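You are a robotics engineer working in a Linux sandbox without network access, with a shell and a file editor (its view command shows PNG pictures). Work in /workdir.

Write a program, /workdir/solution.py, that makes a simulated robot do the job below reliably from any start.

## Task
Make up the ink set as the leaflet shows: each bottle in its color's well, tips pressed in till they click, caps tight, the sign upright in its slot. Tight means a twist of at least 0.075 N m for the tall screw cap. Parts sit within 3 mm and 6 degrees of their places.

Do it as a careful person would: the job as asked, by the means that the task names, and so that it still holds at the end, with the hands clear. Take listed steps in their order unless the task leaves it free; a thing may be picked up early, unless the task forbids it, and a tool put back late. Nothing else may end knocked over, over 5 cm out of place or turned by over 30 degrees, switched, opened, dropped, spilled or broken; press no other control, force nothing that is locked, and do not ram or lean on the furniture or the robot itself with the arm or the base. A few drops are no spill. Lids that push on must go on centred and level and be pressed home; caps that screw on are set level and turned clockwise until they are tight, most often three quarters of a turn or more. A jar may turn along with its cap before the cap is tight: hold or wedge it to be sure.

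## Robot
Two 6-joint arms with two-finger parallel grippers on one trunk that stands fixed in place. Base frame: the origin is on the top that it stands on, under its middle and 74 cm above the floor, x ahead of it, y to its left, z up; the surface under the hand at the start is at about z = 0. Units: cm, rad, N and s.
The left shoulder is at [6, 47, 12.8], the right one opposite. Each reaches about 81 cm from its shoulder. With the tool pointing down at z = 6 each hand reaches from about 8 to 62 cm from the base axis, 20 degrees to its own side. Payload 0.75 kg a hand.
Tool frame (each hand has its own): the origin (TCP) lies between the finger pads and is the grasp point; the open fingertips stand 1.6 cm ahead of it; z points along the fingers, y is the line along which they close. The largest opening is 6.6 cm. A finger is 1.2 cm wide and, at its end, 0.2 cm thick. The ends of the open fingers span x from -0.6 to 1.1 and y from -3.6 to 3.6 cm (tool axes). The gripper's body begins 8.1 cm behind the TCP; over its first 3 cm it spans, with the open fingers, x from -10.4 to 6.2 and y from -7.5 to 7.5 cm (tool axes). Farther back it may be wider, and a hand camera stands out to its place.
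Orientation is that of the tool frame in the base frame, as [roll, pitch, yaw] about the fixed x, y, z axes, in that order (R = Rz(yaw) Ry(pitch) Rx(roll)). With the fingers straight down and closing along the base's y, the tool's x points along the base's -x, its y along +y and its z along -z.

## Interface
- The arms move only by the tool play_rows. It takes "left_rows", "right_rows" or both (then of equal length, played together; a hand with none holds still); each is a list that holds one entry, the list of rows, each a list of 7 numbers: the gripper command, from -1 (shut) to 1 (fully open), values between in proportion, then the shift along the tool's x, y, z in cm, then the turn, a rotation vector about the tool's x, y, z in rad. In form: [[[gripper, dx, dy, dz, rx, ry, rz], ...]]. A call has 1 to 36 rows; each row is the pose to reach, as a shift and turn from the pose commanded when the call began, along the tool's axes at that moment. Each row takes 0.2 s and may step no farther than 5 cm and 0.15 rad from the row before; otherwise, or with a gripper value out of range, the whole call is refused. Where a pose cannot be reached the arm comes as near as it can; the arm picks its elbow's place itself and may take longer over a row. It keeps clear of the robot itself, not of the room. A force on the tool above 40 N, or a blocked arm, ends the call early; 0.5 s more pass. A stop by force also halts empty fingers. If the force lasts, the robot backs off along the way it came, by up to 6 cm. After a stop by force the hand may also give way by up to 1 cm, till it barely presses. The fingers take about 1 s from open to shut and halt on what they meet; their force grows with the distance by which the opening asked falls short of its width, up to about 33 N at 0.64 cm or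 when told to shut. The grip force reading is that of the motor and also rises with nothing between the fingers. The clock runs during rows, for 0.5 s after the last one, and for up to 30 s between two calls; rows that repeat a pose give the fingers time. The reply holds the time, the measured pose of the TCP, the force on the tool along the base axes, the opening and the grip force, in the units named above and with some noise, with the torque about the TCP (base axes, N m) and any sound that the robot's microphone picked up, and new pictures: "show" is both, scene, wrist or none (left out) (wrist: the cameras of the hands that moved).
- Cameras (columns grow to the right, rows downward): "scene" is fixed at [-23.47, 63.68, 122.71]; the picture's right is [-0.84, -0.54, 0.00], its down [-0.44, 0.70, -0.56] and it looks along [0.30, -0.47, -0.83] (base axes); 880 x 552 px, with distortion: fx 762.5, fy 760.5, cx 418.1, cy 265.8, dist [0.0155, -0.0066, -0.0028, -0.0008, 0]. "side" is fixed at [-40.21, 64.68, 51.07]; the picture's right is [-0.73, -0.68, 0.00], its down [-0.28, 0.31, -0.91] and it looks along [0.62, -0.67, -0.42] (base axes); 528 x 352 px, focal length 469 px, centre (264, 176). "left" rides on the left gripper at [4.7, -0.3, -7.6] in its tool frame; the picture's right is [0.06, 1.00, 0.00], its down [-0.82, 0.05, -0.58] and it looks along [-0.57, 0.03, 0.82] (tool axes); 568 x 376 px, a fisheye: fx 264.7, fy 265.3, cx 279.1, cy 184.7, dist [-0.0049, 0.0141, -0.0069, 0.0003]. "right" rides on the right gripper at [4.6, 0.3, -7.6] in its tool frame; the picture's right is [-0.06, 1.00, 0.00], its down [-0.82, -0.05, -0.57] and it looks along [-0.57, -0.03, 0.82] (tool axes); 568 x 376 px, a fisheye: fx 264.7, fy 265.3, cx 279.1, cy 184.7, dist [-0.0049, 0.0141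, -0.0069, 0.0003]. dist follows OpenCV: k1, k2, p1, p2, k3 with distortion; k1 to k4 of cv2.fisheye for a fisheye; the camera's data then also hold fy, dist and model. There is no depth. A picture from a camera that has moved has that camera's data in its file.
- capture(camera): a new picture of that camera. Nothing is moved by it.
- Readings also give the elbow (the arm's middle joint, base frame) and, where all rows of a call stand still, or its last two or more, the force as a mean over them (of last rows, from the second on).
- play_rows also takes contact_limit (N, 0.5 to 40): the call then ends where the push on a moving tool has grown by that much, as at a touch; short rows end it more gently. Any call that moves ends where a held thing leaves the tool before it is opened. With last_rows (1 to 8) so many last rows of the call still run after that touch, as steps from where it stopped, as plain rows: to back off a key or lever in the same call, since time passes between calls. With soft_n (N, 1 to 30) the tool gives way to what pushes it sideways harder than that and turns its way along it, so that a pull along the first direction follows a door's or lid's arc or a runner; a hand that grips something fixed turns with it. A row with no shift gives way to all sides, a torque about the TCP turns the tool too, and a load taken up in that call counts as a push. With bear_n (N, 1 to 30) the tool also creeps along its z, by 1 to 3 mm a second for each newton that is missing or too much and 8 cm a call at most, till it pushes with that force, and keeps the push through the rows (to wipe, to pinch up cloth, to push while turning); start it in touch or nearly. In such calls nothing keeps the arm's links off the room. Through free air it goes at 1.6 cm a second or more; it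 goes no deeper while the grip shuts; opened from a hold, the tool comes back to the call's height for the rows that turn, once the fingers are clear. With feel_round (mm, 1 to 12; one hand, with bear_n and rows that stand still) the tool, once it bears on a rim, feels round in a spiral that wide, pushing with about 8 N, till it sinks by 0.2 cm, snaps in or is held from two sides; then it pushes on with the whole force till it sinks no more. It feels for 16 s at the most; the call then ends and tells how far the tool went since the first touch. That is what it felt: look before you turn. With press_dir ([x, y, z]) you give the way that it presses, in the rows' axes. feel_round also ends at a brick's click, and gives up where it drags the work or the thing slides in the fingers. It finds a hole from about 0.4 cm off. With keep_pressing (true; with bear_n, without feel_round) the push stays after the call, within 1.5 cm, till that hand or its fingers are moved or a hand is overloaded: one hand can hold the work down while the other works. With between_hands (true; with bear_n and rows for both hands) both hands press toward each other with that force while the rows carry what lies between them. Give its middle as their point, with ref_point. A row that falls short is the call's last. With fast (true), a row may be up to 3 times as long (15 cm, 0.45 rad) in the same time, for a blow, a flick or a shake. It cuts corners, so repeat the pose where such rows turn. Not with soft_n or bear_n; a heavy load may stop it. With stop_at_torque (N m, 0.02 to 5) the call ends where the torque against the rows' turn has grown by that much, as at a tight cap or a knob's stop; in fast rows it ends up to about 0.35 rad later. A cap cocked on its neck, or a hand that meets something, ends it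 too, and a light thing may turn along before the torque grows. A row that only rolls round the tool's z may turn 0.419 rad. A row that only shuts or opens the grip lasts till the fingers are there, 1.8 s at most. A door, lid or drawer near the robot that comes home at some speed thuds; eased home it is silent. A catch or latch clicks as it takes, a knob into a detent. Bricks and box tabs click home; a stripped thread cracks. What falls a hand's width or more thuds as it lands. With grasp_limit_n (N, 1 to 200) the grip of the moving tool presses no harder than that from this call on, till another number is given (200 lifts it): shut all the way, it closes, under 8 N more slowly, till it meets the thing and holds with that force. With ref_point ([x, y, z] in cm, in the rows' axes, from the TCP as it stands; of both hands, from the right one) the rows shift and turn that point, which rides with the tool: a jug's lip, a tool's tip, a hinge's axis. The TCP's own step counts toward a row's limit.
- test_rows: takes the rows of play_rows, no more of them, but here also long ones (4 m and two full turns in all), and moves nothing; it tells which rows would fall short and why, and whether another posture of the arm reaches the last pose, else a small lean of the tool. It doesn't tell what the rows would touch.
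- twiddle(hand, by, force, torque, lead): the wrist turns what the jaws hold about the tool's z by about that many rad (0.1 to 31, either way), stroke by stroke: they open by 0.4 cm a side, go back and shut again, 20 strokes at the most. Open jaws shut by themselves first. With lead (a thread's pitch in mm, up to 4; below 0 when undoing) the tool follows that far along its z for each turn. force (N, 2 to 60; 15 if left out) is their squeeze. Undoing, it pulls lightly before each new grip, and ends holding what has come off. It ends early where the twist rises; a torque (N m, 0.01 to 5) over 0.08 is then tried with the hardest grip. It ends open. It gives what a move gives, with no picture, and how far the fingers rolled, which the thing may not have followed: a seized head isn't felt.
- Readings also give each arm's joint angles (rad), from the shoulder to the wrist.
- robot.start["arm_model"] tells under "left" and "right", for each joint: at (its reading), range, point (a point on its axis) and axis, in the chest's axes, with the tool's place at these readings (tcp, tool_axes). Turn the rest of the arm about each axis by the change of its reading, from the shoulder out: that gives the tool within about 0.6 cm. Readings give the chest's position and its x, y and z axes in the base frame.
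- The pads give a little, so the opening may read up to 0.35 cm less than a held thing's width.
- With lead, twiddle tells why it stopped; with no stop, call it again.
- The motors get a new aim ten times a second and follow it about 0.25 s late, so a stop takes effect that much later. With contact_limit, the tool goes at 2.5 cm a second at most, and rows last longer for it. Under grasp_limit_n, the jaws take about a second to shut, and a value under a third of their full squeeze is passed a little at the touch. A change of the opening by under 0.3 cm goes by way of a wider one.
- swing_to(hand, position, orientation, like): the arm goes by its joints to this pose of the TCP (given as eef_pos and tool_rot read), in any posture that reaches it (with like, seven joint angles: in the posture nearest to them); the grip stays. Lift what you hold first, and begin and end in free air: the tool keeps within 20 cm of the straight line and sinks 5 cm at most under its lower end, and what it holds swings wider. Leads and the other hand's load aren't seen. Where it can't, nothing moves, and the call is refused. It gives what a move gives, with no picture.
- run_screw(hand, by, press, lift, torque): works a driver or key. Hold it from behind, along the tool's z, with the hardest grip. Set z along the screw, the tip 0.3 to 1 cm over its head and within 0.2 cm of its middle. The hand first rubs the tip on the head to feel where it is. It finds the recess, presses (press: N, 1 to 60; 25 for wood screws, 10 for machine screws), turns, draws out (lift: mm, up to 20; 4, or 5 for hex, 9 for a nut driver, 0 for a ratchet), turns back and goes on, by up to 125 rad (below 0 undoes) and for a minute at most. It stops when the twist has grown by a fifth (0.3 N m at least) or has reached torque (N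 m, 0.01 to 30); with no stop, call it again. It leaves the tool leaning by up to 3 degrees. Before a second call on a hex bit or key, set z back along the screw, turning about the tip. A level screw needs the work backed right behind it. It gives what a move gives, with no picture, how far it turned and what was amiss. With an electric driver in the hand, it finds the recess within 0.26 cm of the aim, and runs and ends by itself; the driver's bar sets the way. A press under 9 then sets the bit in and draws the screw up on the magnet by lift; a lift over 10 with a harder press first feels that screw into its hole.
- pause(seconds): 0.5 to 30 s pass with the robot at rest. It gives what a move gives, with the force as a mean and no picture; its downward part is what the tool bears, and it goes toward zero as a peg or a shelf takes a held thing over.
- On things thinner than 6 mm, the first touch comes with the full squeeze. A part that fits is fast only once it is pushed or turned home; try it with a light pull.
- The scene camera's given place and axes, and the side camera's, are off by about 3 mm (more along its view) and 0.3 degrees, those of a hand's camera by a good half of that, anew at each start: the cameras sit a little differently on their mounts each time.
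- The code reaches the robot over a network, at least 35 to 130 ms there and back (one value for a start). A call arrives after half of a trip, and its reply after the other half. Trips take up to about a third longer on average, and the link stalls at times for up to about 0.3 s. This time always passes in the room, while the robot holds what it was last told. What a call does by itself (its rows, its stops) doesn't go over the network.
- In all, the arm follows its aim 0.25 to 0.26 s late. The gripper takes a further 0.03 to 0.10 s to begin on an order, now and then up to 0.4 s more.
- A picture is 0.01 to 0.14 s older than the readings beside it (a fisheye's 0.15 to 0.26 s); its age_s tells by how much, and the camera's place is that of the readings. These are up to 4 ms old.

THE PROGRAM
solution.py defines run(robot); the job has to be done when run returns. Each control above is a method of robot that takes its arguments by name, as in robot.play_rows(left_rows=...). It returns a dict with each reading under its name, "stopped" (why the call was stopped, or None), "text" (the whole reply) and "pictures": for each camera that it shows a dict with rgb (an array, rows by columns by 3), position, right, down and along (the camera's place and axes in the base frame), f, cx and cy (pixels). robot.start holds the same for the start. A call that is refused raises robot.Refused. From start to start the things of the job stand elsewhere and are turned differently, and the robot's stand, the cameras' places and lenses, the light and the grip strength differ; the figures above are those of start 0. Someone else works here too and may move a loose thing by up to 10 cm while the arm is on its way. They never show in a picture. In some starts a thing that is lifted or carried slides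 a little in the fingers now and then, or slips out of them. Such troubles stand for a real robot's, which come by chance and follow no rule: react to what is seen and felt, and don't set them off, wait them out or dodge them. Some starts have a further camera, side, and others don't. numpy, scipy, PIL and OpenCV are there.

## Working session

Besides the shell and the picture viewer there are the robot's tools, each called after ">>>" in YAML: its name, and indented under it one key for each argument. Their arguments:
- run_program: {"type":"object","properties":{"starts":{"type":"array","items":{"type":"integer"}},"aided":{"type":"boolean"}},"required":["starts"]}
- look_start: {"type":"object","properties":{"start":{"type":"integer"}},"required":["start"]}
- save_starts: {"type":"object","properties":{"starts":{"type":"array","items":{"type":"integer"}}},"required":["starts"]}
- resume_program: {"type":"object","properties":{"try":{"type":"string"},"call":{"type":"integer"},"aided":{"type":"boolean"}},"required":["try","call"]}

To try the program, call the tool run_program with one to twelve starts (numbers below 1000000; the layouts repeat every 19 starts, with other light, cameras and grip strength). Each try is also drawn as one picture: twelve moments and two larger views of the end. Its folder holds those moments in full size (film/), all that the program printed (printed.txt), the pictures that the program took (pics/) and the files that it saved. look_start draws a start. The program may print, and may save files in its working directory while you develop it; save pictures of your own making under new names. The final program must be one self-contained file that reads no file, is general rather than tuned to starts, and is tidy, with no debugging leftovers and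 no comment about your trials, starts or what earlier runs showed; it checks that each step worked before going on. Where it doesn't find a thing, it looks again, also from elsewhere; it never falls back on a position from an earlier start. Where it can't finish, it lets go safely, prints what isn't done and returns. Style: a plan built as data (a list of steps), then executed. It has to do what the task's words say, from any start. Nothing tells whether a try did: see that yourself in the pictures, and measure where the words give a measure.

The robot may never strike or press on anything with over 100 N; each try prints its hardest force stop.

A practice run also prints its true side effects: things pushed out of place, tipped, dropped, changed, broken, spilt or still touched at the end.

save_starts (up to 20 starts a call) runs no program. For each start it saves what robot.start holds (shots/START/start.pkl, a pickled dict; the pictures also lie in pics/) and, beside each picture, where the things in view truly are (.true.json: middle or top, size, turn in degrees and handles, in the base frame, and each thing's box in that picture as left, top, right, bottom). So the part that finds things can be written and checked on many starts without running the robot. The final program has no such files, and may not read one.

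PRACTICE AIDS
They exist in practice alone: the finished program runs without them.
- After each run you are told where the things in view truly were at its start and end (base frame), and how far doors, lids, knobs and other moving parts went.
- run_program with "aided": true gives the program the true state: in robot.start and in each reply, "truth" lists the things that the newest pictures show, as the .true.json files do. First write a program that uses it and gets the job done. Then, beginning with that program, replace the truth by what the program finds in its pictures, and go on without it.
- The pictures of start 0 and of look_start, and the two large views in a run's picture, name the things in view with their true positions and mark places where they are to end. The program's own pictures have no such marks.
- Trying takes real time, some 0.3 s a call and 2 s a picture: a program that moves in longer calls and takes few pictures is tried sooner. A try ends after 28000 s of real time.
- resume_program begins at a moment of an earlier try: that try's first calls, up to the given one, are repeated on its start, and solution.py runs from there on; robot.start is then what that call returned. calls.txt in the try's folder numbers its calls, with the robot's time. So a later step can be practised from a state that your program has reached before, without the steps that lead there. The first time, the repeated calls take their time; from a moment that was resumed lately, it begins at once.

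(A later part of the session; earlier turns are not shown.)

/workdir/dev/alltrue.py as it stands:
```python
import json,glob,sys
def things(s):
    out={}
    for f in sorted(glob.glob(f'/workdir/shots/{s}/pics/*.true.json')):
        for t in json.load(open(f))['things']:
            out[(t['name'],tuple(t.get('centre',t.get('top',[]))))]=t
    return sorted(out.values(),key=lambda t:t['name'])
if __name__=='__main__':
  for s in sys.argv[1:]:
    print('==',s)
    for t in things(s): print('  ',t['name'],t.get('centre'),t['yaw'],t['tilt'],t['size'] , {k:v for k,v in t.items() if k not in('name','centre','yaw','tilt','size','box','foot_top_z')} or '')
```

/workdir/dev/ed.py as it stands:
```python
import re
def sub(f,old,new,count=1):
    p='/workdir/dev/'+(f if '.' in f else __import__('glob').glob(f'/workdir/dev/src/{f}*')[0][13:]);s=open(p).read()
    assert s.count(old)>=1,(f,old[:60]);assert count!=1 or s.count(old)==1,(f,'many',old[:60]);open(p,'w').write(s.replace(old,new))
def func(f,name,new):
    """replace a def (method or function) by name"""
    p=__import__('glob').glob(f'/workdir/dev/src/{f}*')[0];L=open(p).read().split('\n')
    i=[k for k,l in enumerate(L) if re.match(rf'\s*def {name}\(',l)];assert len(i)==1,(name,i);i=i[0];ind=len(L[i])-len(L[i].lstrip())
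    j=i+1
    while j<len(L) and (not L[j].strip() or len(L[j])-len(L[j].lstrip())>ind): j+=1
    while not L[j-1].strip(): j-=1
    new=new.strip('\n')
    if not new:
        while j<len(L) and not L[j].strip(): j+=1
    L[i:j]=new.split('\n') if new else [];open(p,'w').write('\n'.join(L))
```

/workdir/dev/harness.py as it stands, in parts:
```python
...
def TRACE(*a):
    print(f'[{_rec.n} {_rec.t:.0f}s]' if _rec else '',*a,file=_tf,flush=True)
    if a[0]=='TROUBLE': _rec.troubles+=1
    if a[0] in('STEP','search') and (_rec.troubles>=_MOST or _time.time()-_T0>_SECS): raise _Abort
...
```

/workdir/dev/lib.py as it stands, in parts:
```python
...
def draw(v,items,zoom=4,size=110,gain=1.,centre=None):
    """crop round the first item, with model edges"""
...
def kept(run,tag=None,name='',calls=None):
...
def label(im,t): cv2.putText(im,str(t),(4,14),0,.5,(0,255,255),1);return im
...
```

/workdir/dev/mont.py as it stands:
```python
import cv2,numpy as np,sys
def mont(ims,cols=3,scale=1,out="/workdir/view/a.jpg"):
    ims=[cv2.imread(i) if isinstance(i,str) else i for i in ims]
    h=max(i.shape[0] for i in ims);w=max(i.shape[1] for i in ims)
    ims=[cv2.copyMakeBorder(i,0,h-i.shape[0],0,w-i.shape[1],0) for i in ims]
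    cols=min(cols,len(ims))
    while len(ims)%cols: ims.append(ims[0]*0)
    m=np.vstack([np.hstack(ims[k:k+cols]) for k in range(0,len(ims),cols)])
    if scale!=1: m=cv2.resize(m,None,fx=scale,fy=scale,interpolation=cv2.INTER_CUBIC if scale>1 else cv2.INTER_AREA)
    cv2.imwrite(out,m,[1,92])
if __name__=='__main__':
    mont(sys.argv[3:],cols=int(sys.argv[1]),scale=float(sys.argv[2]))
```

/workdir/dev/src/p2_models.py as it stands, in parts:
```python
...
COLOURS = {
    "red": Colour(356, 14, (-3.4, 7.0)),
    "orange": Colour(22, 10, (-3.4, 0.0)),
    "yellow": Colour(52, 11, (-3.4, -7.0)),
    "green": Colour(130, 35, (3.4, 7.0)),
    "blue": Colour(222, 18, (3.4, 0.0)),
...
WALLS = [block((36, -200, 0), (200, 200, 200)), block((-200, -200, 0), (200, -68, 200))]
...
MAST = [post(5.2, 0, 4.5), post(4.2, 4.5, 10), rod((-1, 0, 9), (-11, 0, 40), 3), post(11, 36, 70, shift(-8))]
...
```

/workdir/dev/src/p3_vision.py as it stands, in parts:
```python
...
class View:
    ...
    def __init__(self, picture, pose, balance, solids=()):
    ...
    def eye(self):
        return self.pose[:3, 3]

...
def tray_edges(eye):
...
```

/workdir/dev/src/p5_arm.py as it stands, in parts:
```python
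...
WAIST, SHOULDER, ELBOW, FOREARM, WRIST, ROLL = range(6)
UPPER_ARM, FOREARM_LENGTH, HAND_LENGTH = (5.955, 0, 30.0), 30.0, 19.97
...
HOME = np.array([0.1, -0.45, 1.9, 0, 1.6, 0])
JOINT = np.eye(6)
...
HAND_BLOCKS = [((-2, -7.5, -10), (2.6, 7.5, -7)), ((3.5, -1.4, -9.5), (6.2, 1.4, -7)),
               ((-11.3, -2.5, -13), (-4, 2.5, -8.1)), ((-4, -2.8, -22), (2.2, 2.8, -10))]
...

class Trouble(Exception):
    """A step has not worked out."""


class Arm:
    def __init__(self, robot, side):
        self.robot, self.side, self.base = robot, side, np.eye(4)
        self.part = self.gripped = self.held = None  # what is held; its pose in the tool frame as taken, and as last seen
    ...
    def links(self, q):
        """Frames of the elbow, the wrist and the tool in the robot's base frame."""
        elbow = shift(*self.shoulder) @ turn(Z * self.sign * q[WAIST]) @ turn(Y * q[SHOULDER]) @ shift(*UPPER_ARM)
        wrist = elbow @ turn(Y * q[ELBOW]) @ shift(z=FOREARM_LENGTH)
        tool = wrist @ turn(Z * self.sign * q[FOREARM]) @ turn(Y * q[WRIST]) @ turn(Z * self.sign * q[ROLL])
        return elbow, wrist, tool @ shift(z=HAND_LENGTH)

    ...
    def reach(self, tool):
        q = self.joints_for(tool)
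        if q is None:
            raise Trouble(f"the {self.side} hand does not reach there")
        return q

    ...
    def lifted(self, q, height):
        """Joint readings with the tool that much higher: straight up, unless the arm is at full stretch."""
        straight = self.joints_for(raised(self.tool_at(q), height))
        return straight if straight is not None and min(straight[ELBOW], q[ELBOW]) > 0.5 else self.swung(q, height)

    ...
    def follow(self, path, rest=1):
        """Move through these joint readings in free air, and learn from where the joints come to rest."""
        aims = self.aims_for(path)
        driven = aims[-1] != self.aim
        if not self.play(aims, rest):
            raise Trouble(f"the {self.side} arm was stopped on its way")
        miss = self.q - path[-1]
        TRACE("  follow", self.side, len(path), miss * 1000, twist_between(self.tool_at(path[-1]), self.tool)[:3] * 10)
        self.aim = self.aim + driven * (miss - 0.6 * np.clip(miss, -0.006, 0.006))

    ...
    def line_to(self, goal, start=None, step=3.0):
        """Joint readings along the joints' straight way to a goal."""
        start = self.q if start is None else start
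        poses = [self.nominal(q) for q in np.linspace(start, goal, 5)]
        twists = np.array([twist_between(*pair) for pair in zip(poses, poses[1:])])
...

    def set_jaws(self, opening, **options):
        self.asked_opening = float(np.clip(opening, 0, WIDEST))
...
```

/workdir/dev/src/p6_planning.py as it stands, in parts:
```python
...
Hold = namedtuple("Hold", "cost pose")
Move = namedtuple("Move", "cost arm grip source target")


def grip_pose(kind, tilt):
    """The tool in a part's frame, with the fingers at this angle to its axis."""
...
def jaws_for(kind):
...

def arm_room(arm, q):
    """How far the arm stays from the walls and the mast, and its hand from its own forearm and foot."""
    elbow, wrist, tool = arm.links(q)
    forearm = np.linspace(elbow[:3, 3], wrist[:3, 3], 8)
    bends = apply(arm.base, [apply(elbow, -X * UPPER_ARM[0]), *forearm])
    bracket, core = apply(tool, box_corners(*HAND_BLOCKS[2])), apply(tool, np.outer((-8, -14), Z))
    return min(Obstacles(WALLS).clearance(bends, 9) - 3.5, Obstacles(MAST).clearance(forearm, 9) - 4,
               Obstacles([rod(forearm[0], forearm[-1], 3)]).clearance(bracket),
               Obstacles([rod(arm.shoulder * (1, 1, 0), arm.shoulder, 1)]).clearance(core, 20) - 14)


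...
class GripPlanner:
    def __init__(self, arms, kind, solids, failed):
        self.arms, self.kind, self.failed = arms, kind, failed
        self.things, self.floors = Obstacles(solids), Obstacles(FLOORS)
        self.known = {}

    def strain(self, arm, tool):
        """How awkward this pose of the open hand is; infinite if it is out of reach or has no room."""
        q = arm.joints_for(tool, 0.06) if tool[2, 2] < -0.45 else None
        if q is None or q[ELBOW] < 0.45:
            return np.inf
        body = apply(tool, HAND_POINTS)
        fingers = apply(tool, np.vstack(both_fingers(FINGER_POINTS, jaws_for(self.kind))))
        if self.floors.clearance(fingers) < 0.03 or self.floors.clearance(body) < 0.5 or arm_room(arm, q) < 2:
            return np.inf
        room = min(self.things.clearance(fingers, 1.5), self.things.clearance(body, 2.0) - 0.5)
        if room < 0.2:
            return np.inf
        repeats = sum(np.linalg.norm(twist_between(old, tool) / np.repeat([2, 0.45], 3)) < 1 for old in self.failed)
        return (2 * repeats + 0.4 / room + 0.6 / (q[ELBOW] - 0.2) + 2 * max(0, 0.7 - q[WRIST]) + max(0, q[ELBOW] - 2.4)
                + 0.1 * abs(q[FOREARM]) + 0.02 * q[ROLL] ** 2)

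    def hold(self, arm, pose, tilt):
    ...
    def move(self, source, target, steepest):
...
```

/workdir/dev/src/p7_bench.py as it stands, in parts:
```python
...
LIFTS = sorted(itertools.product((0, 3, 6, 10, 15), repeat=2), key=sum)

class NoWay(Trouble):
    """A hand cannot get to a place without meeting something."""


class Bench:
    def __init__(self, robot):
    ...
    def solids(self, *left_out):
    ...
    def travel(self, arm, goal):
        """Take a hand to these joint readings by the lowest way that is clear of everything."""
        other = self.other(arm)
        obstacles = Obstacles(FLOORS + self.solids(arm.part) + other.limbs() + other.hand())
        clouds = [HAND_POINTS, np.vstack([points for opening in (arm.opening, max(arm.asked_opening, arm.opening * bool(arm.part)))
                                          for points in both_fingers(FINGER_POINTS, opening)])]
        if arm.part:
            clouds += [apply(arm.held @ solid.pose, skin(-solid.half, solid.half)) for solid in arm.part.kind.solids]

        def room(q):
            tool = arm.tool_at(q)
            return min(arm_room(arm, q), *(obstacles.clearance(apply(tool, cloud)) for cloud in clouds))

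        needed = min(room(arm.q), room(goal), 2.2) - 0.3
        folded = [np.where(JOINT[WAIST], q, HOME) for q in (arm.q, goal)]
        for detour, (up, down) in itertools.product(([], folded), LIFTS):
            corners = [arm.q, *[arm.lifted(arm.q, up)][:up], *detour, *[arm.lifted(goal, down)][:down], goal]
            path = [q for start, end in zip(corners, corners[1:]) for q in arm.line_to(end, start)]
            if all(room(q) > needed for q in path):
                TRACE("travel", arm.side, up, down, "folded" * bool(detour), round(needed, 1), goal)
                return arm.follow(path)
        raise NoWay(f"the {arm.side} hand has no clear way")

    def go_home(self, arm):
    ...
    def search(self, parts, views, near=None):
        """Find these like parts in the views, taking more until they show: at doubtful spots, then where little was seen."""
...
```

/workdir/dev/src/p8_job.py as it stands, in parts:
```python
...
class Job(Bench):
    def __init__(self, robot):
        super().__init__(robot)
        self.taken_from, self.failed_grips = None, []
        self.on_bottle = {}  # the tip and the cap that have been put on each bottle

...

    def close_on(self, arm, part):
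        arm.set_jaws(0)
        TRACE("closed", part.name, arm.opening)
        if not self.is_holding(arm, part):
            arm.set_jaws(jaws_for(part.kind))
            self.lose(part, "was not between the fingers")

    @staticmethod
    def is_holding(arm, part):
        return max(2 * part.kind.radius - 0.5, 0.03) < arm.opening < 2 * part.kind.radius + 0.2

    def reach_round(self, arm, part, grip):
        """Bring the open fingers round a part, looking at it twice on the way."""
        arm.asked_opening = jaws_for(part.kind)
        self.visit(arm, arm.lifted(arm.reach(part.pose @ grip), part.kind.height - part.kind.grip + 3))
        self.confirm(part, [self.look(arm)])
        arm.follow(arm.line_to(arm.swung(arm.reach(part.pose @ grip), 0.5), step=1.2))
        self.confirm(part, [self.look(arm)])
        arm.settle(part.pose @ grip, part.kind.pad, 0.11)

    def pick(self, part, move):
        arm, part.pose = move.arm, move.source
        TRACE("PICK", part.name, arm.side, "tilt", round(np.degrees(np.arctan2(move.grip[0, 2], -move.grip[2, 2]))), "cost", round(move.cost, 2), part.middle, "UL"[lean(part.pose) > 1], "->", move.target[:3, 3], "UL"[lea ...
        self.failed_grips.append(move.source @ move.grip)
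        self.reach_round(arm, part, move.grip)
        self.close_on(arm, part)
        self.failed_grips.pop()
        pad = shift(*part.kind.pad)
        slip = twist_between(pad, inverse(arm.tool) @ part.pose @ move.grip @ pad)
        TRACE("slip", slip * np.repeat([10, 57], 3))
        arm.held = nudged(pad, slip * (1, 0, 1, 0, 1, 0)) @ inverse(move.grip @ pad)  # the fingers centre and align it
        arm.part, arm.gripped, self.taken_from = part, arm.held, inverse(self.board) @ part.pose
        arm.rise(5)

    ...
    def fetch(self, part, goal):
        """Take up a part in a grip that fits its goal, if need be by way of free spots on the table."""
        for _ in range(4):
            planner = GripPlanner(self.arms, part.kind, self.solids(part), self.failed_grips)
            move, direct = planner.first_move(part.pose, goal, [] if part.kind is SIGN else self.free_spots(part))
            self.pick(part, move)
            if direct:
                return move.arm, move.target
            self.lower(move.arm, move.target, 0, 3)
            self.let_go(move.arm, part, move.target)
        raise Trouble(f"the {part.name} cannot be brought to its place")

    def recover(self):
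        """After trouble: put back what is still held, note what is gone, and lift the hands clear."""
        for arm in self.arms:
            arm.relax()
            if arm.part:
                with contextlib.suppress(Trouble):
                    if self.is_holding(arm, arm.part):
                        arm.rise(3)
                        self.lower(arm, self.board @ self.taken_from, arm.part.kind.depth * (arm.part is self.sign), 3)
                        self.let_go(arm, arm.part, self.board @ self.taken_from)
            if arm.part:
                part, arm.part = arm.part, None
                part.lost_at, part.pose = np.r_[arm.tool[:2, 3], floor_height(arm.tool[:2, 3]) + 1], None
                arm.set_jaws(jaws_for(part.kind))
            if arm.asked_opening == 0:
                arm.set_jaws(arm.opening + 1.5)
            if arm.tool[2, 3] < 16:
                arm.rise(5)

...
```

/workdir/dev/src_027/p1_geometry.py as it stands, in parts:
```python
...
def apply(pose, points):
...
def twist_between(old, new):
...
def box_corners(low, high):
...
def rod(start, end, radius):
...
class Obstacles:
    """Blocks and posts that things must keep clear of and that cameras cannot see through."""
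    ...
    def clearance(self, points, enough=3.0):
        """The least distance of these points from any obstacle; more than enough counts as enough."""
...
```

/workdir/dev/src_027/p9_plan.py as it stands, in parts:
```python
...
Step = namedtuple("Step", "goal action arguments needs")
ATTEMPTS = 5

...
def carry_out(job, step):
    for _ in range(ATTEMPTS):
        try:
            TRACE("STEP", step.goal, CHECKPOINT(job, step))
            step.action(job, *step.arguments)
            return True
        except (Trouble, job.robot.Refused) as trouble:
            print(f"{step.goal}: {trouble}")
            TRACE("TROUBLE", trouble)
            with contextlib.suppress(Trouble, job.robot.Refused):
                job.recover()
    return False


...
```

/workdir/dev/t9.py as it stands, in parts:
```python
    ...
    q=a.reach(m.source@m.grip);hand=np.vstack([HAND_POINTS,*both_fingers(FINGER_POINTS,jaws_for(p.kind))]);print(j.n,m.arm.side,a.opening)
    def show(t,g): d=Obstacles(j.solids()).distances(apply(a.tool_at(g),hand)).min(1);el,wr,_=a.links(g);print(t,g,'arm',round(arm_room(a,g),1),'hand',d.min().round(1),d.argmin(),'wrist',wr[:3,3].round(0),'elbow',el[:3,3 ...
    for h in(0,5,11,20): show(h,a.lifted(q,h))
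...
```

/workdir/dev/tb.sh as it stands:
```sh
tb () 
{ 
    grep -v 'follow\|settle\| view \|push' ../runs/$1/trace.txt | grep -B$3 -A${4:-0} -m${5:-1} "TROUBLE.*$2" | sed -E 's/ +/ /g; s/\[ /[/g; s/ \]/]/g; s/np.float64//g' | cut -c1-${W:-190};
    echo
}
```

```bash
cd /workdir/dev; cp -r src src_028; cat > e16.py <<'EOF'
from ed import *
sub('p5','''class Trouble(Exception):
    """A step has not worked out."""
''','''class Trouble(Exception):
    """A step has not worked out."""


class NoWay(Trouble):
    """A hand cannot get to a place without meeting something."""
''')
sub('p7','''class NoWay(Trouble):
    """A hand cannot get to a place without meeting something."""


''','')
sub('p5','''            raise Trouble(f"the {self.side} hand does not reach there")''','''            raise NoWay(f"the {self.side} hand does not reach there")''')
sub('p5','''            raise Trouble(f"the {self.side} arm was stopped on its way")''','''            raise NoWay(f"the {self.side} arm was stopped on its way")''')
func('p6','arm_room','''
def arm_room(arm, q):
    """How far the arm stays from the walls and the mast, and its hand from its own forearm."""
    elbow, wrist, tool = arm.links(q)
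    forearm = np.linspace(elbow[:3, 3], wrist[:3, 3], 8)
    bends = apply(arm.base, [apply(elbow, -X * UPPER_ARM[0]), *forearm])
    return min(Obstacles(WALLS).clearance(bends, 9) - 3.5, Obstacles(MAST).clearance(forearm, 9) - 4,
               Obstacles([rod(forearm[0], forearm[-1], 3)]).clearance(apply(tool, box_corners(*HAND_BLOCKS[2]))))
''')
sub('p6','''    def __init__(self, arms, kind, solids, failed):
        self.arms, self.kind, self.failed = arms, kind, failed
''','''    def __init__(self, arms, kind, solids, setbacks):
        self.arms, self.kind, self.setbacks = arms, kind, setbacks
''')
sub('p6','''Move = namedtuple("Move", "cost arm grip source target")
''','''Move = namedtuple("Move", "cost arm grip source target")
# The joint readings of a grip that has led to trouble, and whether that was for want of room.
Setback = namedtuple("Setback", "arm q blocked")
''')
sub('p6','''        if q is None or q[ELBOW] < 0.45:
            return np.inf
''','''        if q is None or q[ELBOW] < 0.45 or q[WAIST] > 2.0:
            return np.inf
        alike = [old for old in self.setbacks if old.arm is arm and np.linalg.norm((q - old.q)[:ROLL]) < 0.25]
        if any(old.blocked for old in alike):
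            return np.inf
''')
sub('p6','''        repeats = sum(np.linalg.norm(twist_between(old, tool) / np.repeat([2, 0.45], 3)) < 1 for old in self.failed)
        return (2 * repeats + 0.4 / room + 0.6 / (q[ELBOW] - 0.2) + 2 * max(0, 0.7 - q[WRIST]) + max(0, q[ELBOW] - 2.4)
                + 0.1 * abs(q[FOREARM]) + 0.02 * q[ROLL] ** 2)
''','''        repeats = sum(abs(q - old.q)[ROLL] < 0.5 for old in alike)
        return (2 * repeats + 0.4 / room + 0.6 / (q[ELBOW] - 0.2) + 3 * max(0, q[ELBOW] - 2.4)
                + 2 * max(0, 0.7 - q[WRIST]) + 0.1 * abs(q[FOREARM]) + 0.02 * q[ROLL] ** 2)
''')
sub('p7','''        needed = min(room(arm.q), room(goal), 2.2) - 0.3
        folded = [np.where(JOINT[WAIST], q, HOME) for q in (arm.q, goal)]
        for detour, (up, down) in itertools.product(([], folded), LIFTS):
            corners = [arm.q, *[arm.lifted(arm.q, up)][:up], *detour, *[arm.lifted(goal, down)][:down], goal]
            path = [q for start, end in zip(corners, corners[1:]) for q in arm.line_to(end, start)]
            if all(room(q) > needed for q in path):
                TRACE("travel", arm.side, up, down, "folded" * bool(detour), round(needed, 1), goal)
                return arm.follow(path)
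        raise NoWay(f"the {arm.side} hand has no clear way")
''','''        def way(start, end):
            for up, down in LIFTS:
                corners = [start, *[arm.lifted(start, up)][:up], *[arm.lifted(end, down)][:down], end]
                path = [q for here, there in zip(corners, corners[1:]) for q in arm.line_to(there, here)]
                if all(room(q) > needed for q in path):
                    TRACE("travel", arm.side, up, down, round(needed, 1), end)
                    return path
            return []

        needed = min(room(arm.q), room(goal), 2.2) - 0.3
        postures = arm.lifted(goal, 6), arm.lifted(arm.q, 6), HOME
        detours = [[np.where(JOINT[WAIST], waist, q)] for waist in (0.9, 0.1, 1.4) for q in postures]
        for stops in [[], *detours]:
            legs = [way(start, end) for start, end in zip((arm.q, *stops), (*stops, goal))]
            if all(legs):
                return arm.follow([q for leg in legs for q in leg])
        raise NoWay(f"the {arm.side} hand has no clear way")
''')
sub('p8','''        self.taken_from, self.failed_grips = None, []
''','''        self.taken_from = self.last_grip = None
        self.setbacks = []
''')
sub('p8','''        self.failed_grips.append(move.source @ move.grip)
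''','''        self.last_grip = arm, arm.reach(move.source @ move.grip)
''')
sub('p8','''        self.failed_grips.pop()
''','')
sub('p8','self.solids(part), self.failed_grips)','self.solids(part), self.setbacks)')
sub('p8','''    def recover(self):
        """After trouble: put back what is still held, note what is gone, and lift the hands clear."""
''','''    def recover(self, trouble):
        """After trouble: put back what is still held, note what is gone, and lift the hands clear."""
        if self.last_grip:
            self.setbacks.append(Setback(*self.last_grip, isinstance(trouble, NoWay)))
            self.last_grip = None
''')
sub('p8','''    @staticmethod
    def let_go(arm, part, pose):
        arm.set_jaws(jaws_for(part.kind))
        arm.part, part.pose = None, pose
''','''    def let_go(self, arm, part, pose):
        arm.set_jaws(jaws_for(part.kind))
        arm.part, part.pose, self.last_grip = None, pose, None
''')
sub('p9','job.recover()','job.recover(trouble)')
sub('p9','''    for _ in range(ATTEMPTS):
''','''    job.setbacks.clear()
    for _ in range(ATTEMPTS):
''')
sub('p9','ATTEMPTS = 5','ATTEMPTS = 8')
EOF
python3 e16.py; for s in 80 89; do source tb.sh; W=170 tb 028_start$s 'not as it was' 4 0; done;  W=170 tb 028_start78 'does not go in' 32 0; grep -h LOWERED ../runs/028_start94/trace.txt | cut -c1-140
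```

```text
[456 649s] STEP green cap tight cpu 101
[456 649s] PICK cap right tilt 15 cost 2.15 [-15.16 -9.07 3.26] U -> [3.39 7.06 8.72] U
[456 649s] travel right 0 0 1.9 [1.28 -0.01 2.07 -0.19 0.94 1.03]
[458 656s] confirm cap 0.08 17 [-2.95 1.75 -0.01 0. 0. 0.01] err? 
[458 656s] TROUBLE the cap is not as it was

[393 658s] PICK cap left tilt 7 cost 1.69 [15. 9.4 3.31] U -> [3.46 7. 8.73] U
[393 658s] travel right 0 0 1.9 [0.1 -0.45 1.9 0. 1.6 0.]
[394 664s] travel left 0 0 1.3 [0.77 0.37 1.52 -0.02 1.15 -0.02]
[396 668s] confirm cap 0.03 17 [2.02 -0.58 0.03 0. 0. 0.04] err? 
[396 668s] TROUBLE the cap is not as it was

[210 409s] confirm purple bottle 0.61 13 [0.12 0.5 0.02 0. 0. 0.08] err[0.1 0.3 0.2] tilt 0/0 
[210 409s] STEP yellow bottle in its well cpu 110
[210 409s] PICK yellow bottle left tilt -15 cost 2.13 [-5.03 34.22 3.11] U -> [-3.4 -7. 3.22] U
[210 409s] travel left 0 0 1.9 [0.68 -0.38 2.42 -0.15 1.38 -0.51]
[212 415s] confirm yellow bottle 0.73 14 [0.76 0.32 0.04 0. 0. 0.55] err[0.3 0.3 0.1] tilt 0/0 
[214 417s] confirm yellow bottle 0.61 20 [-0.22 -0.28 -0.01 0. 0. 0.75] err[0.1 -0. 0.1] tilt 0/0 
[217 420s] closed yellow bottle 2.7
[217 420s] slip [-0.96 -0.52 -0.31 0.13 -0.02 -0.89]
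[218 422s] travel left 0 6 1.9 [1.24 0.39 1.38 0.07 1.16 2.65]
[220 429s] tray [0.06 0.34] sum [-0.02 0.13] 0.06
[220 429s] inhand yellow bottle ((0.64), '[0.1 -0.05 -0.71 -0.02 0.25 -0.]') 16 err[-0. -0.8 0.3] tilt 0/0 err[0.1 -0.6 1.] tilt 0/0 
[222 431s] tray [-0.23 0.] sum [-0.26 0.14] 0.03
[222 431s] inhand yellow bottle ((0.54), '[-0.4 -0. 0.04 -0. 0. -0.]') ((0.66), '[1.6 0.01 1.14 0.01 2.33 0.]') 16 err[-0.3 -0.3 0.6] tilt 1/1 err[-0.3 0.1 0.5] tilt 1/1 
[222 431s] SLID
[230 439s] LOWERED yellow bottle [0. 0. 0.] [0.1 -0.59 13.13 0.27 -0.12 -0.12]
[233 442s] tray [-0.09 -0.21] sum [-0.34 -0.07] -0.11
[233 442s] inhand yellow bottle ((0.53), '[-0.31 -0.01 0.07 -0. -0.06 -0.]') ((0.65), '[-1.14 -0.04 -1.9 -0.01 -1.77 -0.01]') 16 err[-0.3 -0.7 -0.4] tilt 1/1 err[-0.2 -0.
[238 447s] LOWERED yellow bottle [0. 0. 0.] [0.22 0.97 14.21 0.33 0.18 0.25]
[241 450s] tray [0.24 -0.1] sum [-0.1 -0.17] -0.02
[241 450s] inhand yellow bottle ((0.48), '[-0.09 -0. 0.04 0. -0.05 0.]') ((0.67), '[-1.11 -0.02 -2. -0.01 -1.9 -0.01]') 16 err[-0.4 -1.2 -0.1] tilt 2/1 err[-0.4 -1.2 -0.2
[241 450s] SLID
[249 458s] LOWERED yellow bottle [0.15 0. 0.] [0.5 0.81 14.71 2.22 0.61 -0.14]
[252 460s] tray [-0.12 0.18] sum [-0.22 0.01] -0.04
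[252 460s] inhand yellow bottle ((0.69), '[-0.01 -0.01 -0.13 -0.01 -0.02 -0.01]') 16 err[0.4 -0. 1.1] tilt 1/1 err[0.4 -0. 1.2] tilt 1/1 
[259 467s] LOWERED yellow bottle [0. 0.15 0.] [0.03 1.1 15.82 -0.05 -0. 0.1]
[262 470s] tray [-0.02 0.12] sum [-0.24 0.13] 0.04
[262 470s] inhand yellow bottle ((0.69), '[-0.21 -0.01 0.02 -0.01 -0.12 -0.01]') 16 err[-0.3 -0.6 1.] tilt 1/1 err[-0.3 -0.5 1.] tilt 1/1 
[269 477s] LOWERED yellow bottle [-0.15 0. 0.] [-0.87 0.54 14.57 0.72 -0.21 -0.16]
[272 480s] tray [-0.01 -0.74] sum [-0.26 -0.61] -0.01
[272 480s] inhand yellow bottle ((0.56), '[0.05 -0.01 -0.16 -0.01 -0.03 -0.]') ((0.68), '[-4.47 -0.06 -0.15 -0.02 -4.01 -0.]') 16 err[-0.5 -0.3 1.] tilt 2/1 err[-0.5 -0.3
[272 480s] SLID
[279 487s] LOWERED yellow bottle [-0. -0.15 0.] [-0.01 -0.52 14.81 0. -0.15 0.21]
[280 488s] TROUBLE the yellow bottle does not go in

[72 252s] LOWERED green bottle [0. 0. 0.] [-0.08  1.03 13.62  0.4  -0.4  -0.08]
[83 264s] LOWERED green bottle [0. 0. 0.] [ 0.25  0.4  13.88  0.48  0.32 -0.08]
[93 274s] LOWERED green bottle [0.15 0.   0.  ] [ 0.09  1.08 13.31  0.22  0.13  0.38]
[103 284s] LOWERED green bottle [0.   0.15 0.  ] [-0.42  1.86  5.65  0.67  0.72 -0.31]
[161 359s] LOWERED blue bottle [0. 0. 0.] [-0.55  0.93  1.04  0.96  0.29  0.02]
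[192 405s] LOWERED orange bottle [0. 0. 0.] [ 0.29 -0.04 -0.39 -0.07  0.5   0.21]
[217 443s] LOWERED orange bottle [0. 0. 0.] [-1.51  1.   13.96 -0.34  0.37 -0.15]
[230 456s] LOWERED orange bottle [0. 0. 0.] [-1.66  1.33  0.44  0.92  1.18 -0.17]
[258 494s] LOWERED purple bottle [0. 0. 0.] [-0.69  0.83  0.63  0.83  0.48  0.17]
```

```bash
cd /workdir/dev; for r in ../runs/028_*; do echo -n "${r##*/}: "; for k in bottle tip cap sign; do echo -n "$k $(grep -c "LOWERED.*$k" $r/trace.txt)/$(grep -c "closed.*$k" $r/trace.txt)  "; done; grep -c SLID $r/trace.txt; done; W=210 ./tr 028_start94 59 84
```

```text
028_start76: bottle 8/7  tip 7/7  cap 10/22  sign 0/0  9
028_start77: bottle 12/7  tip 6/6  cap 6/24  sign 1/1  4
028_start78: bottle 15/7  tip 4/4  cap 0/0  sign 0/0  3
028_start80: bottle 15/6  tip 6/6  cap 7/24  sign 1/1  5
028_start81: bottle 9/6  tip 6/6  cap 6/24  sign 1/1  2
028_start83: bottle 7/6  tip 7/7  cap 6/24  sign 1/1  2
028_start89: bottle 11/6  tip 6/6  cap 9/24  sign 1/1  4
028_start94: bottle 9/5  tip 0/0  cap 0/0  sign 0/0  0
[61 238s] closed green bottle 2.77
[61 238s] slip [-1.02 0.23 -1.04 -0.2 -0.24 -0.16]
[62 240s] travel left 0 0 1.9 [0.99 0.46 1.25 -0.01 1.43 -0.61]
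[64 243s] tray [0.02 0.14] sum [0.02 0.14] -0.02
[64 243s] inhand green bottle (np.float64(0.46), '[0.32 0.07 0.05 0.03 -0.04 -0.]') 18 err[-0.5 0.7 1.1] tilt 0/0 err[-0.4 1.1 1.1] tilt 0/0 
[66 246s] tray [0. -0.18] sum [0.02 -0.04] -0.09
[66 246s] inhand green bottle (np.float64(0.51), '[0.35 0.04 -0.03 0.01 -0.06 -0.]') 18 err[-0.3 0.9 0.3] tilt 2/2 err[-0.3 1.3 0.3] tilt 2/2 
[71 251s] push 0.2 N 0.9 [0.4 4.55 -0.69 -0.31 1.82 0.41] [-0.42 0.42] [-2.4, 5.1, 1.5] 2.73
[72 252s] push 0.22 N 5.4 [0.59 4.75 -0.3 -0.99 0.54 0.74] [-0.28 0.31] [-0.1, 1.0, 8.6] 2.73
[72 252s] LOWERED green bottle [0. 0. 0.] [-0.08 1.03 13.62 0.4 -0.4 -0.08]
[75 255s] tray [-0.1 -0.06] sum [-0.08 -0.1] -0.08
[75 255s] inhand green bottle (np.float64(0.49), '[0.49 0.04 -0.21 0.01 0. -0.]') 18 err[0.2 0.7 0.8] tilt 1/1 err[0.2 1.2 1.] tilt 1/1 
[82 262s] push 0.05 N 2.8 [0.25 1.09 -0.03 -0.05 2.52 0.22] [-0.46 0.51] [-2.3, 5.8, 3.3] 2.73
[83 264s] push 0.14 N 7.2 [0.02 1.41 2.4 -1.64 -0.83 0.4] [-0.07 0.76] [0.0, 2.0, 10.4] 2.73
[83 264s] LOWERED green bottle [0. 0. 0.] [0.25 0.4 13.88 0.48 0.32 -0.08]
```

```bash
cd /workdir/dev; cat > t20.py <<'EOF'
import re,glob,sys,numpy as np
num=lambda s:np.array(s.split(),float)
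np.set_printoptions(precision=1,suppress=True,sign=' ',floatmode='fixed')
for f in sorted(glob.glob(f'/workdir/runs/{sys.argv[1]}_*/trace.txt')):
    for l in open(f):
        if 'PICK' in l: pk=re.search(r'(left|right) tilt (\S+)',l).groups();k=0
        if ' inhand' in l: ih=l;sl=''
        if 'SLID' in l: sl='S'
        if 'settle' in l: st=num(re.findall(r'\[([^\]]*)\]',l)[1])
        if 'LOWERED' in l and sys.argv[2] in l:
            o,m=[num(x) for x in re.findall(r'\[([^\]]*)\]',l)[1:3]];e=re.findall(r'err\[([^\]]*)\]',ih);k+=1
            if k==1 and not sl and (len(sys.argv)<4 or m[2]>4): print(f.split('/')[-2][-2:],l.split()[0][1:].rjust(3),l.split()[3][:3],pk[0][0],pk[1].rjust(3),'set',-st[[0,1,3,4,5]],'end',m[:3],'err',num(e[-1])[:2] if e else '','X'*int(m[2]>4))
EOF
python3 t20.py 028 bottle
```

```text
76  71 gre l   0 set [-0.5 -0.4 -0.2  0.1  0.3] end [-0.1 -0.4 14.6] err [-0.3  1.1] X
76 109 red l -105 set [ 1.5  0.6  0.1  0.0 -0.2] end [ 1.3  1.0  0.0] err [ 0.8  0.7] 
76 132 red l -38 set [ 0.7 -0.2  0.2 -0.5 -0.1] end [-0.9  0.7 -0.7] err [ 0.4 -0.2] 
76 157 blu l   0 set [-0.1  0.5  0.2 -0.3  0.0] end [-0.0  1.6  5.6] err [ 0.2  1.0] X
76 181 ora l   0 set [-0.2 -0.5 -0.6  0.2  0.1] end [-0.2  0.1  0.7] err [-0.5  0.8] 
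76 212 pur r   0 set [-0.4  0.1  0.2 -0.2  0.2] end [-0.4 -0.4  0.3] err [-0.6 -1.2] 
76 238 yel l  15 set [-0.6 -0.2  0.4  0.4  0.2] end [-0.3  0.2  0.6] err [ 0.3 -0.2] 
77  72 gre l   7 set [-0.4  1.0  0.1  0.3 -0.0] end [ 0.2  1.1 -0.0] err [-0.1  0.8] 
77  99 red l   0 set [ 0.8 -0.3 -0.8 -0.1  0.4] end [ 0.8 -0.2  0.3] err [-0.1  0.3] 
77 120 blu l -38 set [ 0.1 -0.7 -0.4 -0.0 -0.2] end [-0.1 -0.7 13.7] err [-1.3 -0.7] X
77 198 ora l  15 set [-0.4  0.3 -0.1  0.2  0.2] end [ 0.5  0.2 -0.5] err [-1.1  0.4] 
77 219 pur l -38 set [-1.5  0.5 -0.0  0.2 -0.1] end [-1.3  0.2  1.0] err [ 0.1 -0.4] 
77 243 pur r   0 set [-0.6 -0.0 -0.1 -0.3 -0.0] end [-0.1 -0.7  0.5] err [-0.8 -0.8] 
77 271 yel r   7 set [ 0.1 -0.2  0.0 -0.1  0.5] end [-0.7 -0.0  0.3] err [-0.2  0.9] 
78  82 gre l   0 set [ 0.4 -0.4 -0.6  0.0 -0.0] end [ 0.2  0.8  0.2] err [ 0.4  0.6] 
78 108 red l   0 set [-0.0  0.4 -0.3  0.0 -0.1] end [ 0.2  0.7  0.6] err [ 0.4  0.2] 
78 130 blu l   0 set [-0.2  0.5 -0.3  0.3 -0.0] end [-0.2  0.3 12.1] err [ 0.5 -0.2] X
78 167 ora l   0 set [-0.7  0.1 -0.1  0.2  0.2] end [  0.5   0.0  13.5] err [ 0.4 -0.2] X
78 206 pur l   0 set [-0.1 -0.4 -0.5  0.3  0.4] end [-0.1  0.5  0.7] err [ 0.4 -0.1] 
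78 322 yel l  -7 set [-0.2  0.2 -0.3  0.3  0.2] end [-0.2  1.4  1.8] err [-0.5 -0.0] 
80  70 gre l   7 set [-0.6 -0.2  0.1 -0.2 -0.2] end [-0.5  1.9  1.0] err [ 0.2  1.1] 
80  96 red l   0 set [-0.2  0.3  0.0  0.3  0.1] end [ 0.2  0.7  0.5] err [-0.1  1.0] 
80 118 blu l -15 set [ 0.2  0.6  0.0 -0.0  0.0] end [  0.2   0.7  13.2] err [-0.5 -0.5] X
80 186 pur l  30 set [-0.6  0.2  0.1  0.6 -0.1] end [-0.8 -0.5 13.2] err [-0.2 -1.0] X
80 246 yel l  30 set [-0.7  0.1  0.1  0.6  0.1] end [-0.7  0.5 13.6] err [-0.1 -1.1] X
81  71 gre l   0 set [ 0.3  0.1 -0.1 -0.5 -0.2] end [-0.6  0.8 -0.1] err [-0.1  0.8] 
81  93 red l   0 set [-0.4  0.0 -0.1 -0.1  0.1] end [  0.1   0.9  14.3] err [ 0.6  0.6] X
81 136 blu r  23 set [-0.0 -0.1  0.1 -0.1  0.2] end [-0.4 -0.7  0.4] err [-0.2 -0.9] 
81 163 ora l   0 set [ 0.1 -0.0  0.0 -0.4 -0.4] end [-0.4  0.7 13.5] err [ 0.5 -0.6] X
81 202 pur l  15 set [ 0.5  0.3 -0.1 -0.0 -0.0] end [-0.3  1.2  1.0] err [ 0.1  0.6] 
81 226 yel l   7 set [ 0.2  0.0 -0.1  0.1  0.2] end [ 0.3 -0.3 14.1] err [ 0.3 -0.0] X
83  77 gre l   0 set [-0.4  1.1  0.4 -0.1 -0.0] end [-0.1  1.0  0.7] err [-0.3  0.0] 
83 105 red l   0 set [-0.4  0.7 -0.4  0.2  0.2] end [-0.4  1.5  0.3] err [-0.0  0.5] 
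83 130 blu l   0 set [-0.4 -0.1 -0.1 -0.2  0.1] end [-0.2  0.8  1.2] err [ 0.2  0.7] 
83 159 ora r   0 set [-0.2  0.2 -0.2  0.1 -0.0] end [-0.3  0.1 -0.6] err [ 0.4  0.1] 
83 183 pur l -15 set [ 0.0 -0.2 -0.3  0.2  0.1] end [-0.6  1.4 14.6] err [-0.2 -0.3] X
83 227 yel l   7 set [ 0.0 -0.4 -0.6  0.0  0.3] end [-0.6  0.1  0.2] err [-0.5 -0.9] 
89  70 gre l   0 set [ 0.1 -0.7 -0.4 -0.3 -0.2] end [-0.1  0.1 13.5] err [ 0.5  0.5] X
89 114 red l   0 set [-0.1 -0.4 -0.2 -0.1  0.2] end [-0.1 -0.2 14.3] err [-0.3  0.8] X
89 173 blu l -38 set [-0.2  0.2  0.0 -0.2 -0.2] end [-0.8  1.0  0.9] err [-0.2 -0.4] 
89 203 ora l   0 set [ 0.4  0.5 -0.2 -0.2 -0.3] end [-0.6  0.5  0.7] err [-0.3 -0.2] 
89 226 pur l   0 set [ 0.3 -0.1 -0.4 -0.1  0.2] end [ 0.2  0.3  0.7] err [-0.3 -0.0] 
89 249 yel l   0 set [ 0.2  0.2 -0.2 -0.3 -0.3] end [-0.3  0.3  0.8] err [ 0.6  0.3] 
94  72 gre l   0 set [ 0.2  0.7  0.1 -0.5 -0.1] end [-0.1  1.0 13.6] err [-0.3  1.3] X
94 161 blu l   0 set [-0.2  0.6  0.1 -0.2  0.1] end [-0.6  0.9  1.0] err [ 0.1  0.4] 
94 192 ora l -120 set [ 0.8  0.1 -0.3  0.1  0.4] end [ 0.3 -0.0 -0.4] err [ 0.4  0.6] 
94 217 ora l -38 set [-0.0  0.7 -0.4 -0.0 -0.2] end [-1.5  1.0 14.0] err [-0.4 -0.6] X
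94 258 pur l  15 set [-0.4  0.7  0.1  0.2  0.2] end [-0.7  0.8  0.6] err [ 0.4  0.5] 
```

```bash
cd /workdir/dev; cat > t21.py <<'EOF'
import re,glob,sys,numpy as np
num=lambda s:np.array(s.split(),float)
for f in sorted(glob.glob(f'/workdir/runs/{sys.argv[1]}*/trace.txt')):
    P=[]
    for l in open(f):
        if ' push' in l: w=l.split();B=re.findall(r'\[([^\]]*)\]',l);P.append((float(w[3]),float(w[5]),num(B[2])))
        if 'LOWERED' in l:
            o,m=[num(x) for x in re.findall(r'\[([^\]]*)\]',l)[1:3]]
            if sys.argv[2] in l and P[-1][0]*10+m[2]>5: print(f.split('/')[-2][-2:],l.split()[3][:3],' '.join(f'{m[2]+10*(P[-1][0]-s):.1f}:{n:.0f}N({(m[:2]+d-P[-1][2])[0]:.1f},{(m[:2]+d-P[-1][2])[1]:.1f})' for s,n,d in P[:4]),'X'*int(m[2]>4))
            P=[]
EOF
python3 t21.py '028_start8[019]' bottle; python3 - <<'EOF'
from lib import *
ks=list(kept('028_start81','inhand','orange'))[:2]+list(kept('028_start81','inhand','red'))[1:2]
ims=[]
for k in ks[1:]:
    v=k.views[0];c=COLOURS[k.part.name.split()[0]]
    ims.append(label(draw(v,[(k.part.edges,k.after),(lambda e:tray_edges(e)[1:],np.eye(4))],zoom=4,size=170,centre=np.r_[c.well,6.]),k.n))
mont(ims,2)
EOF
```

```text
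80 gre 15.0:0N(-0.9,0.4) 14.8:4N(-0.6,0.4) 8.6:3N(-0.3,1.9) 4.7:3N(-0.7,1.9) 
80 red 13.7:1N(-0.1,0.8) 9.8:1N(-0.1,0.9) 7.5:3N(0.6,0.2) 1.1:1N(-0.4,1.3) 
80 blu 15.9:2N(0.2,0.7) 14.0:4N(0.3,1.2) 13.2:5N(0.2,0.7) X
80 blu 16.1:1N(0.1,0.0) 13.5:2N(0.6,0.9) 9.2:3N(-0.4,0.2) 4.4:2N(-0.5,0.4) 
80 ora 14.0:0N(0.2,0.8) 11.2:1N(0.3,-0.5) 6.0:1N(-0.2,-0.0) 3.9:2N(-0.3,0.3) 
80 pur 14.3:1N(-1.1,0.2) 14.0:3N(-1.2,0.3) 13.2:6N(-0.8,-0.5) X
80 pur 16.2:2N(-0.6,1.3) 14.3:3N(-1.0,0.8) 13.5:6N(-1.4,0.4) X
80 pur 19.0:0N(2.1,-1.3) 13.2:2N(1.1,-2.5) 11.2:3N(0.6,-0.7) 10.1:6N(0.7,-0.6) X
80 pur 14.8:2N(-0.4,1.3) 14.5:2N(-0.3,1.3) 11.3:4N(-0.5,-0.5) 3.0:1N(-0.6,2.8) 
80 yel 14.3:1N(-0.3,0.6) 13.8:3N(-0.3,0.4) 13.6:6N(-0.7,0.5) X
80 yel 16.9:1N(0.5,0.1) 14.7:3N(0.0,0.9) 14.4:6N(0.1,0.9) X
80 yel 15.5:1N(1.9,0.2) 14.4:3N(2.0,0.4) 13.5:6N(1.3,0.1) X
80 yel 14.8:1N(0.3,1.2) 14.5:4N(0.1,1.2) 14.5:7N(-0.2,1.5) X
80 yel 17.1:2N(-0.8,0.3) 14.4:3N(-0.6,0.9) 14.1:6N(-0.8,0.6) X
80 yel 15.0:1N(0.9,-1.2) 12.8:3N(0.3,-0.6) 8.7:3N(-0.6,-0.7) 1.6:2N(-0.9,0.4) 
81 gre 16.1:1N(0.0,0.1) 12.1:3N(-0.8,0.9) 8.1:3N(-0.7,1.2) 3.7:3N(-0.9,1.5) 
81 red 16.8:2N(0.2,-0.2) 14.3:6N(0.1,0.9) X
81 red 14.8:2N(0.2,0.3) 10.6:2N(-0.4,1.0) 6.3:2N(-0.1,1.4) 1.5:1N(-0.4,1.4) 
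81 blu 13.9:0N(0.3,-1.1) 13.1:3N(0.1,-0.6) 7.7:1N(-0.4,-0.6) 4.1:2N(-0.5,-0.8) 
81 ora 15.9:1N(-0.2,0.3) 13.8:4N(-0.5,1.0) 13.5:8N(-0.4,0.7) X
81 ora 14.0:0N(0.6,0.8) 12.5:2N(0.7,0.6) 8.5:2N(-0.1,0.6) 3.9:1N(-0.0,0.4) 
81 pur 14.4:0N(1.2,1.1) 11.7:3N(0.3,0.7) 6.7:2N(-0.6,1.1) 2.6:2N(-0.6,1.4) 
81 yel 16.5:1N(0.3,-0.3) 14.2:2N(0.3,-0.4) 14.1:6N(0.3,-0.3) X
81 yel 16.7:0N(0.0,0.2) 14.7:3N(0.2,-0.5) 13.4:3N(0.1,-0.1) 7.7:3N(-0.3,-0.4) 
89 gre 14.7:0N(-0.1,-0.3) 13.5:5N(-0.1,0.1) X
89 gre 14.5:1N(-0.1,-0.7) 14.2:6N(-0.0,-0.4) X
89 gre 13.4:0N(0.5,0.1) 9.7:0N(0.1,0.1) 6.3:1N(0.3,0.1) 1.2:0N(-0.3,1.2) 
89 red 15.4:1N(-0.4,-0.0) 14.3:6N(-0.1,-0.2) X
89 red 14.7:0N(-0.0,0.2) 14.3:5N(0.1,0.2) X
89 red 15.6:2N(1.1,-0.1) 14.2:6N(0.6,-0.2) X
89 red 15.8:1N(-0.6,2.3) 12.4:2N(-0.3,1.6) 7.8:2N(-0.5,1.7) 2.9:0N(-0.7,1.8) 
89 blu 14.4:0N(-0.9,1.0) 9.7:0N(-0.9,0.8) 6.8:1N(-1.0,0.6) 3.1:1N(-1.0,0.8) 
89 ora 14.1:0N(0.1,1.2) 10.6:0N(0.3,0.4) 6.7:0N(-0.5,0.6) 3.6:1N(-0.6,0.5) 
89 pur 10.7:0N(0.0,1.1) 6.9:0N(-0.7,0.9) 2.7:0N(-0.3,0.2) 0.8:0N(0.1,0.4) 
89 yel 14.0:0N(-0.3,0.7) 10.8:0N(-0.2,0.3) 6.5:0N(-0.3,0.2) 2.2:0N(-0.5,0.3) 
```

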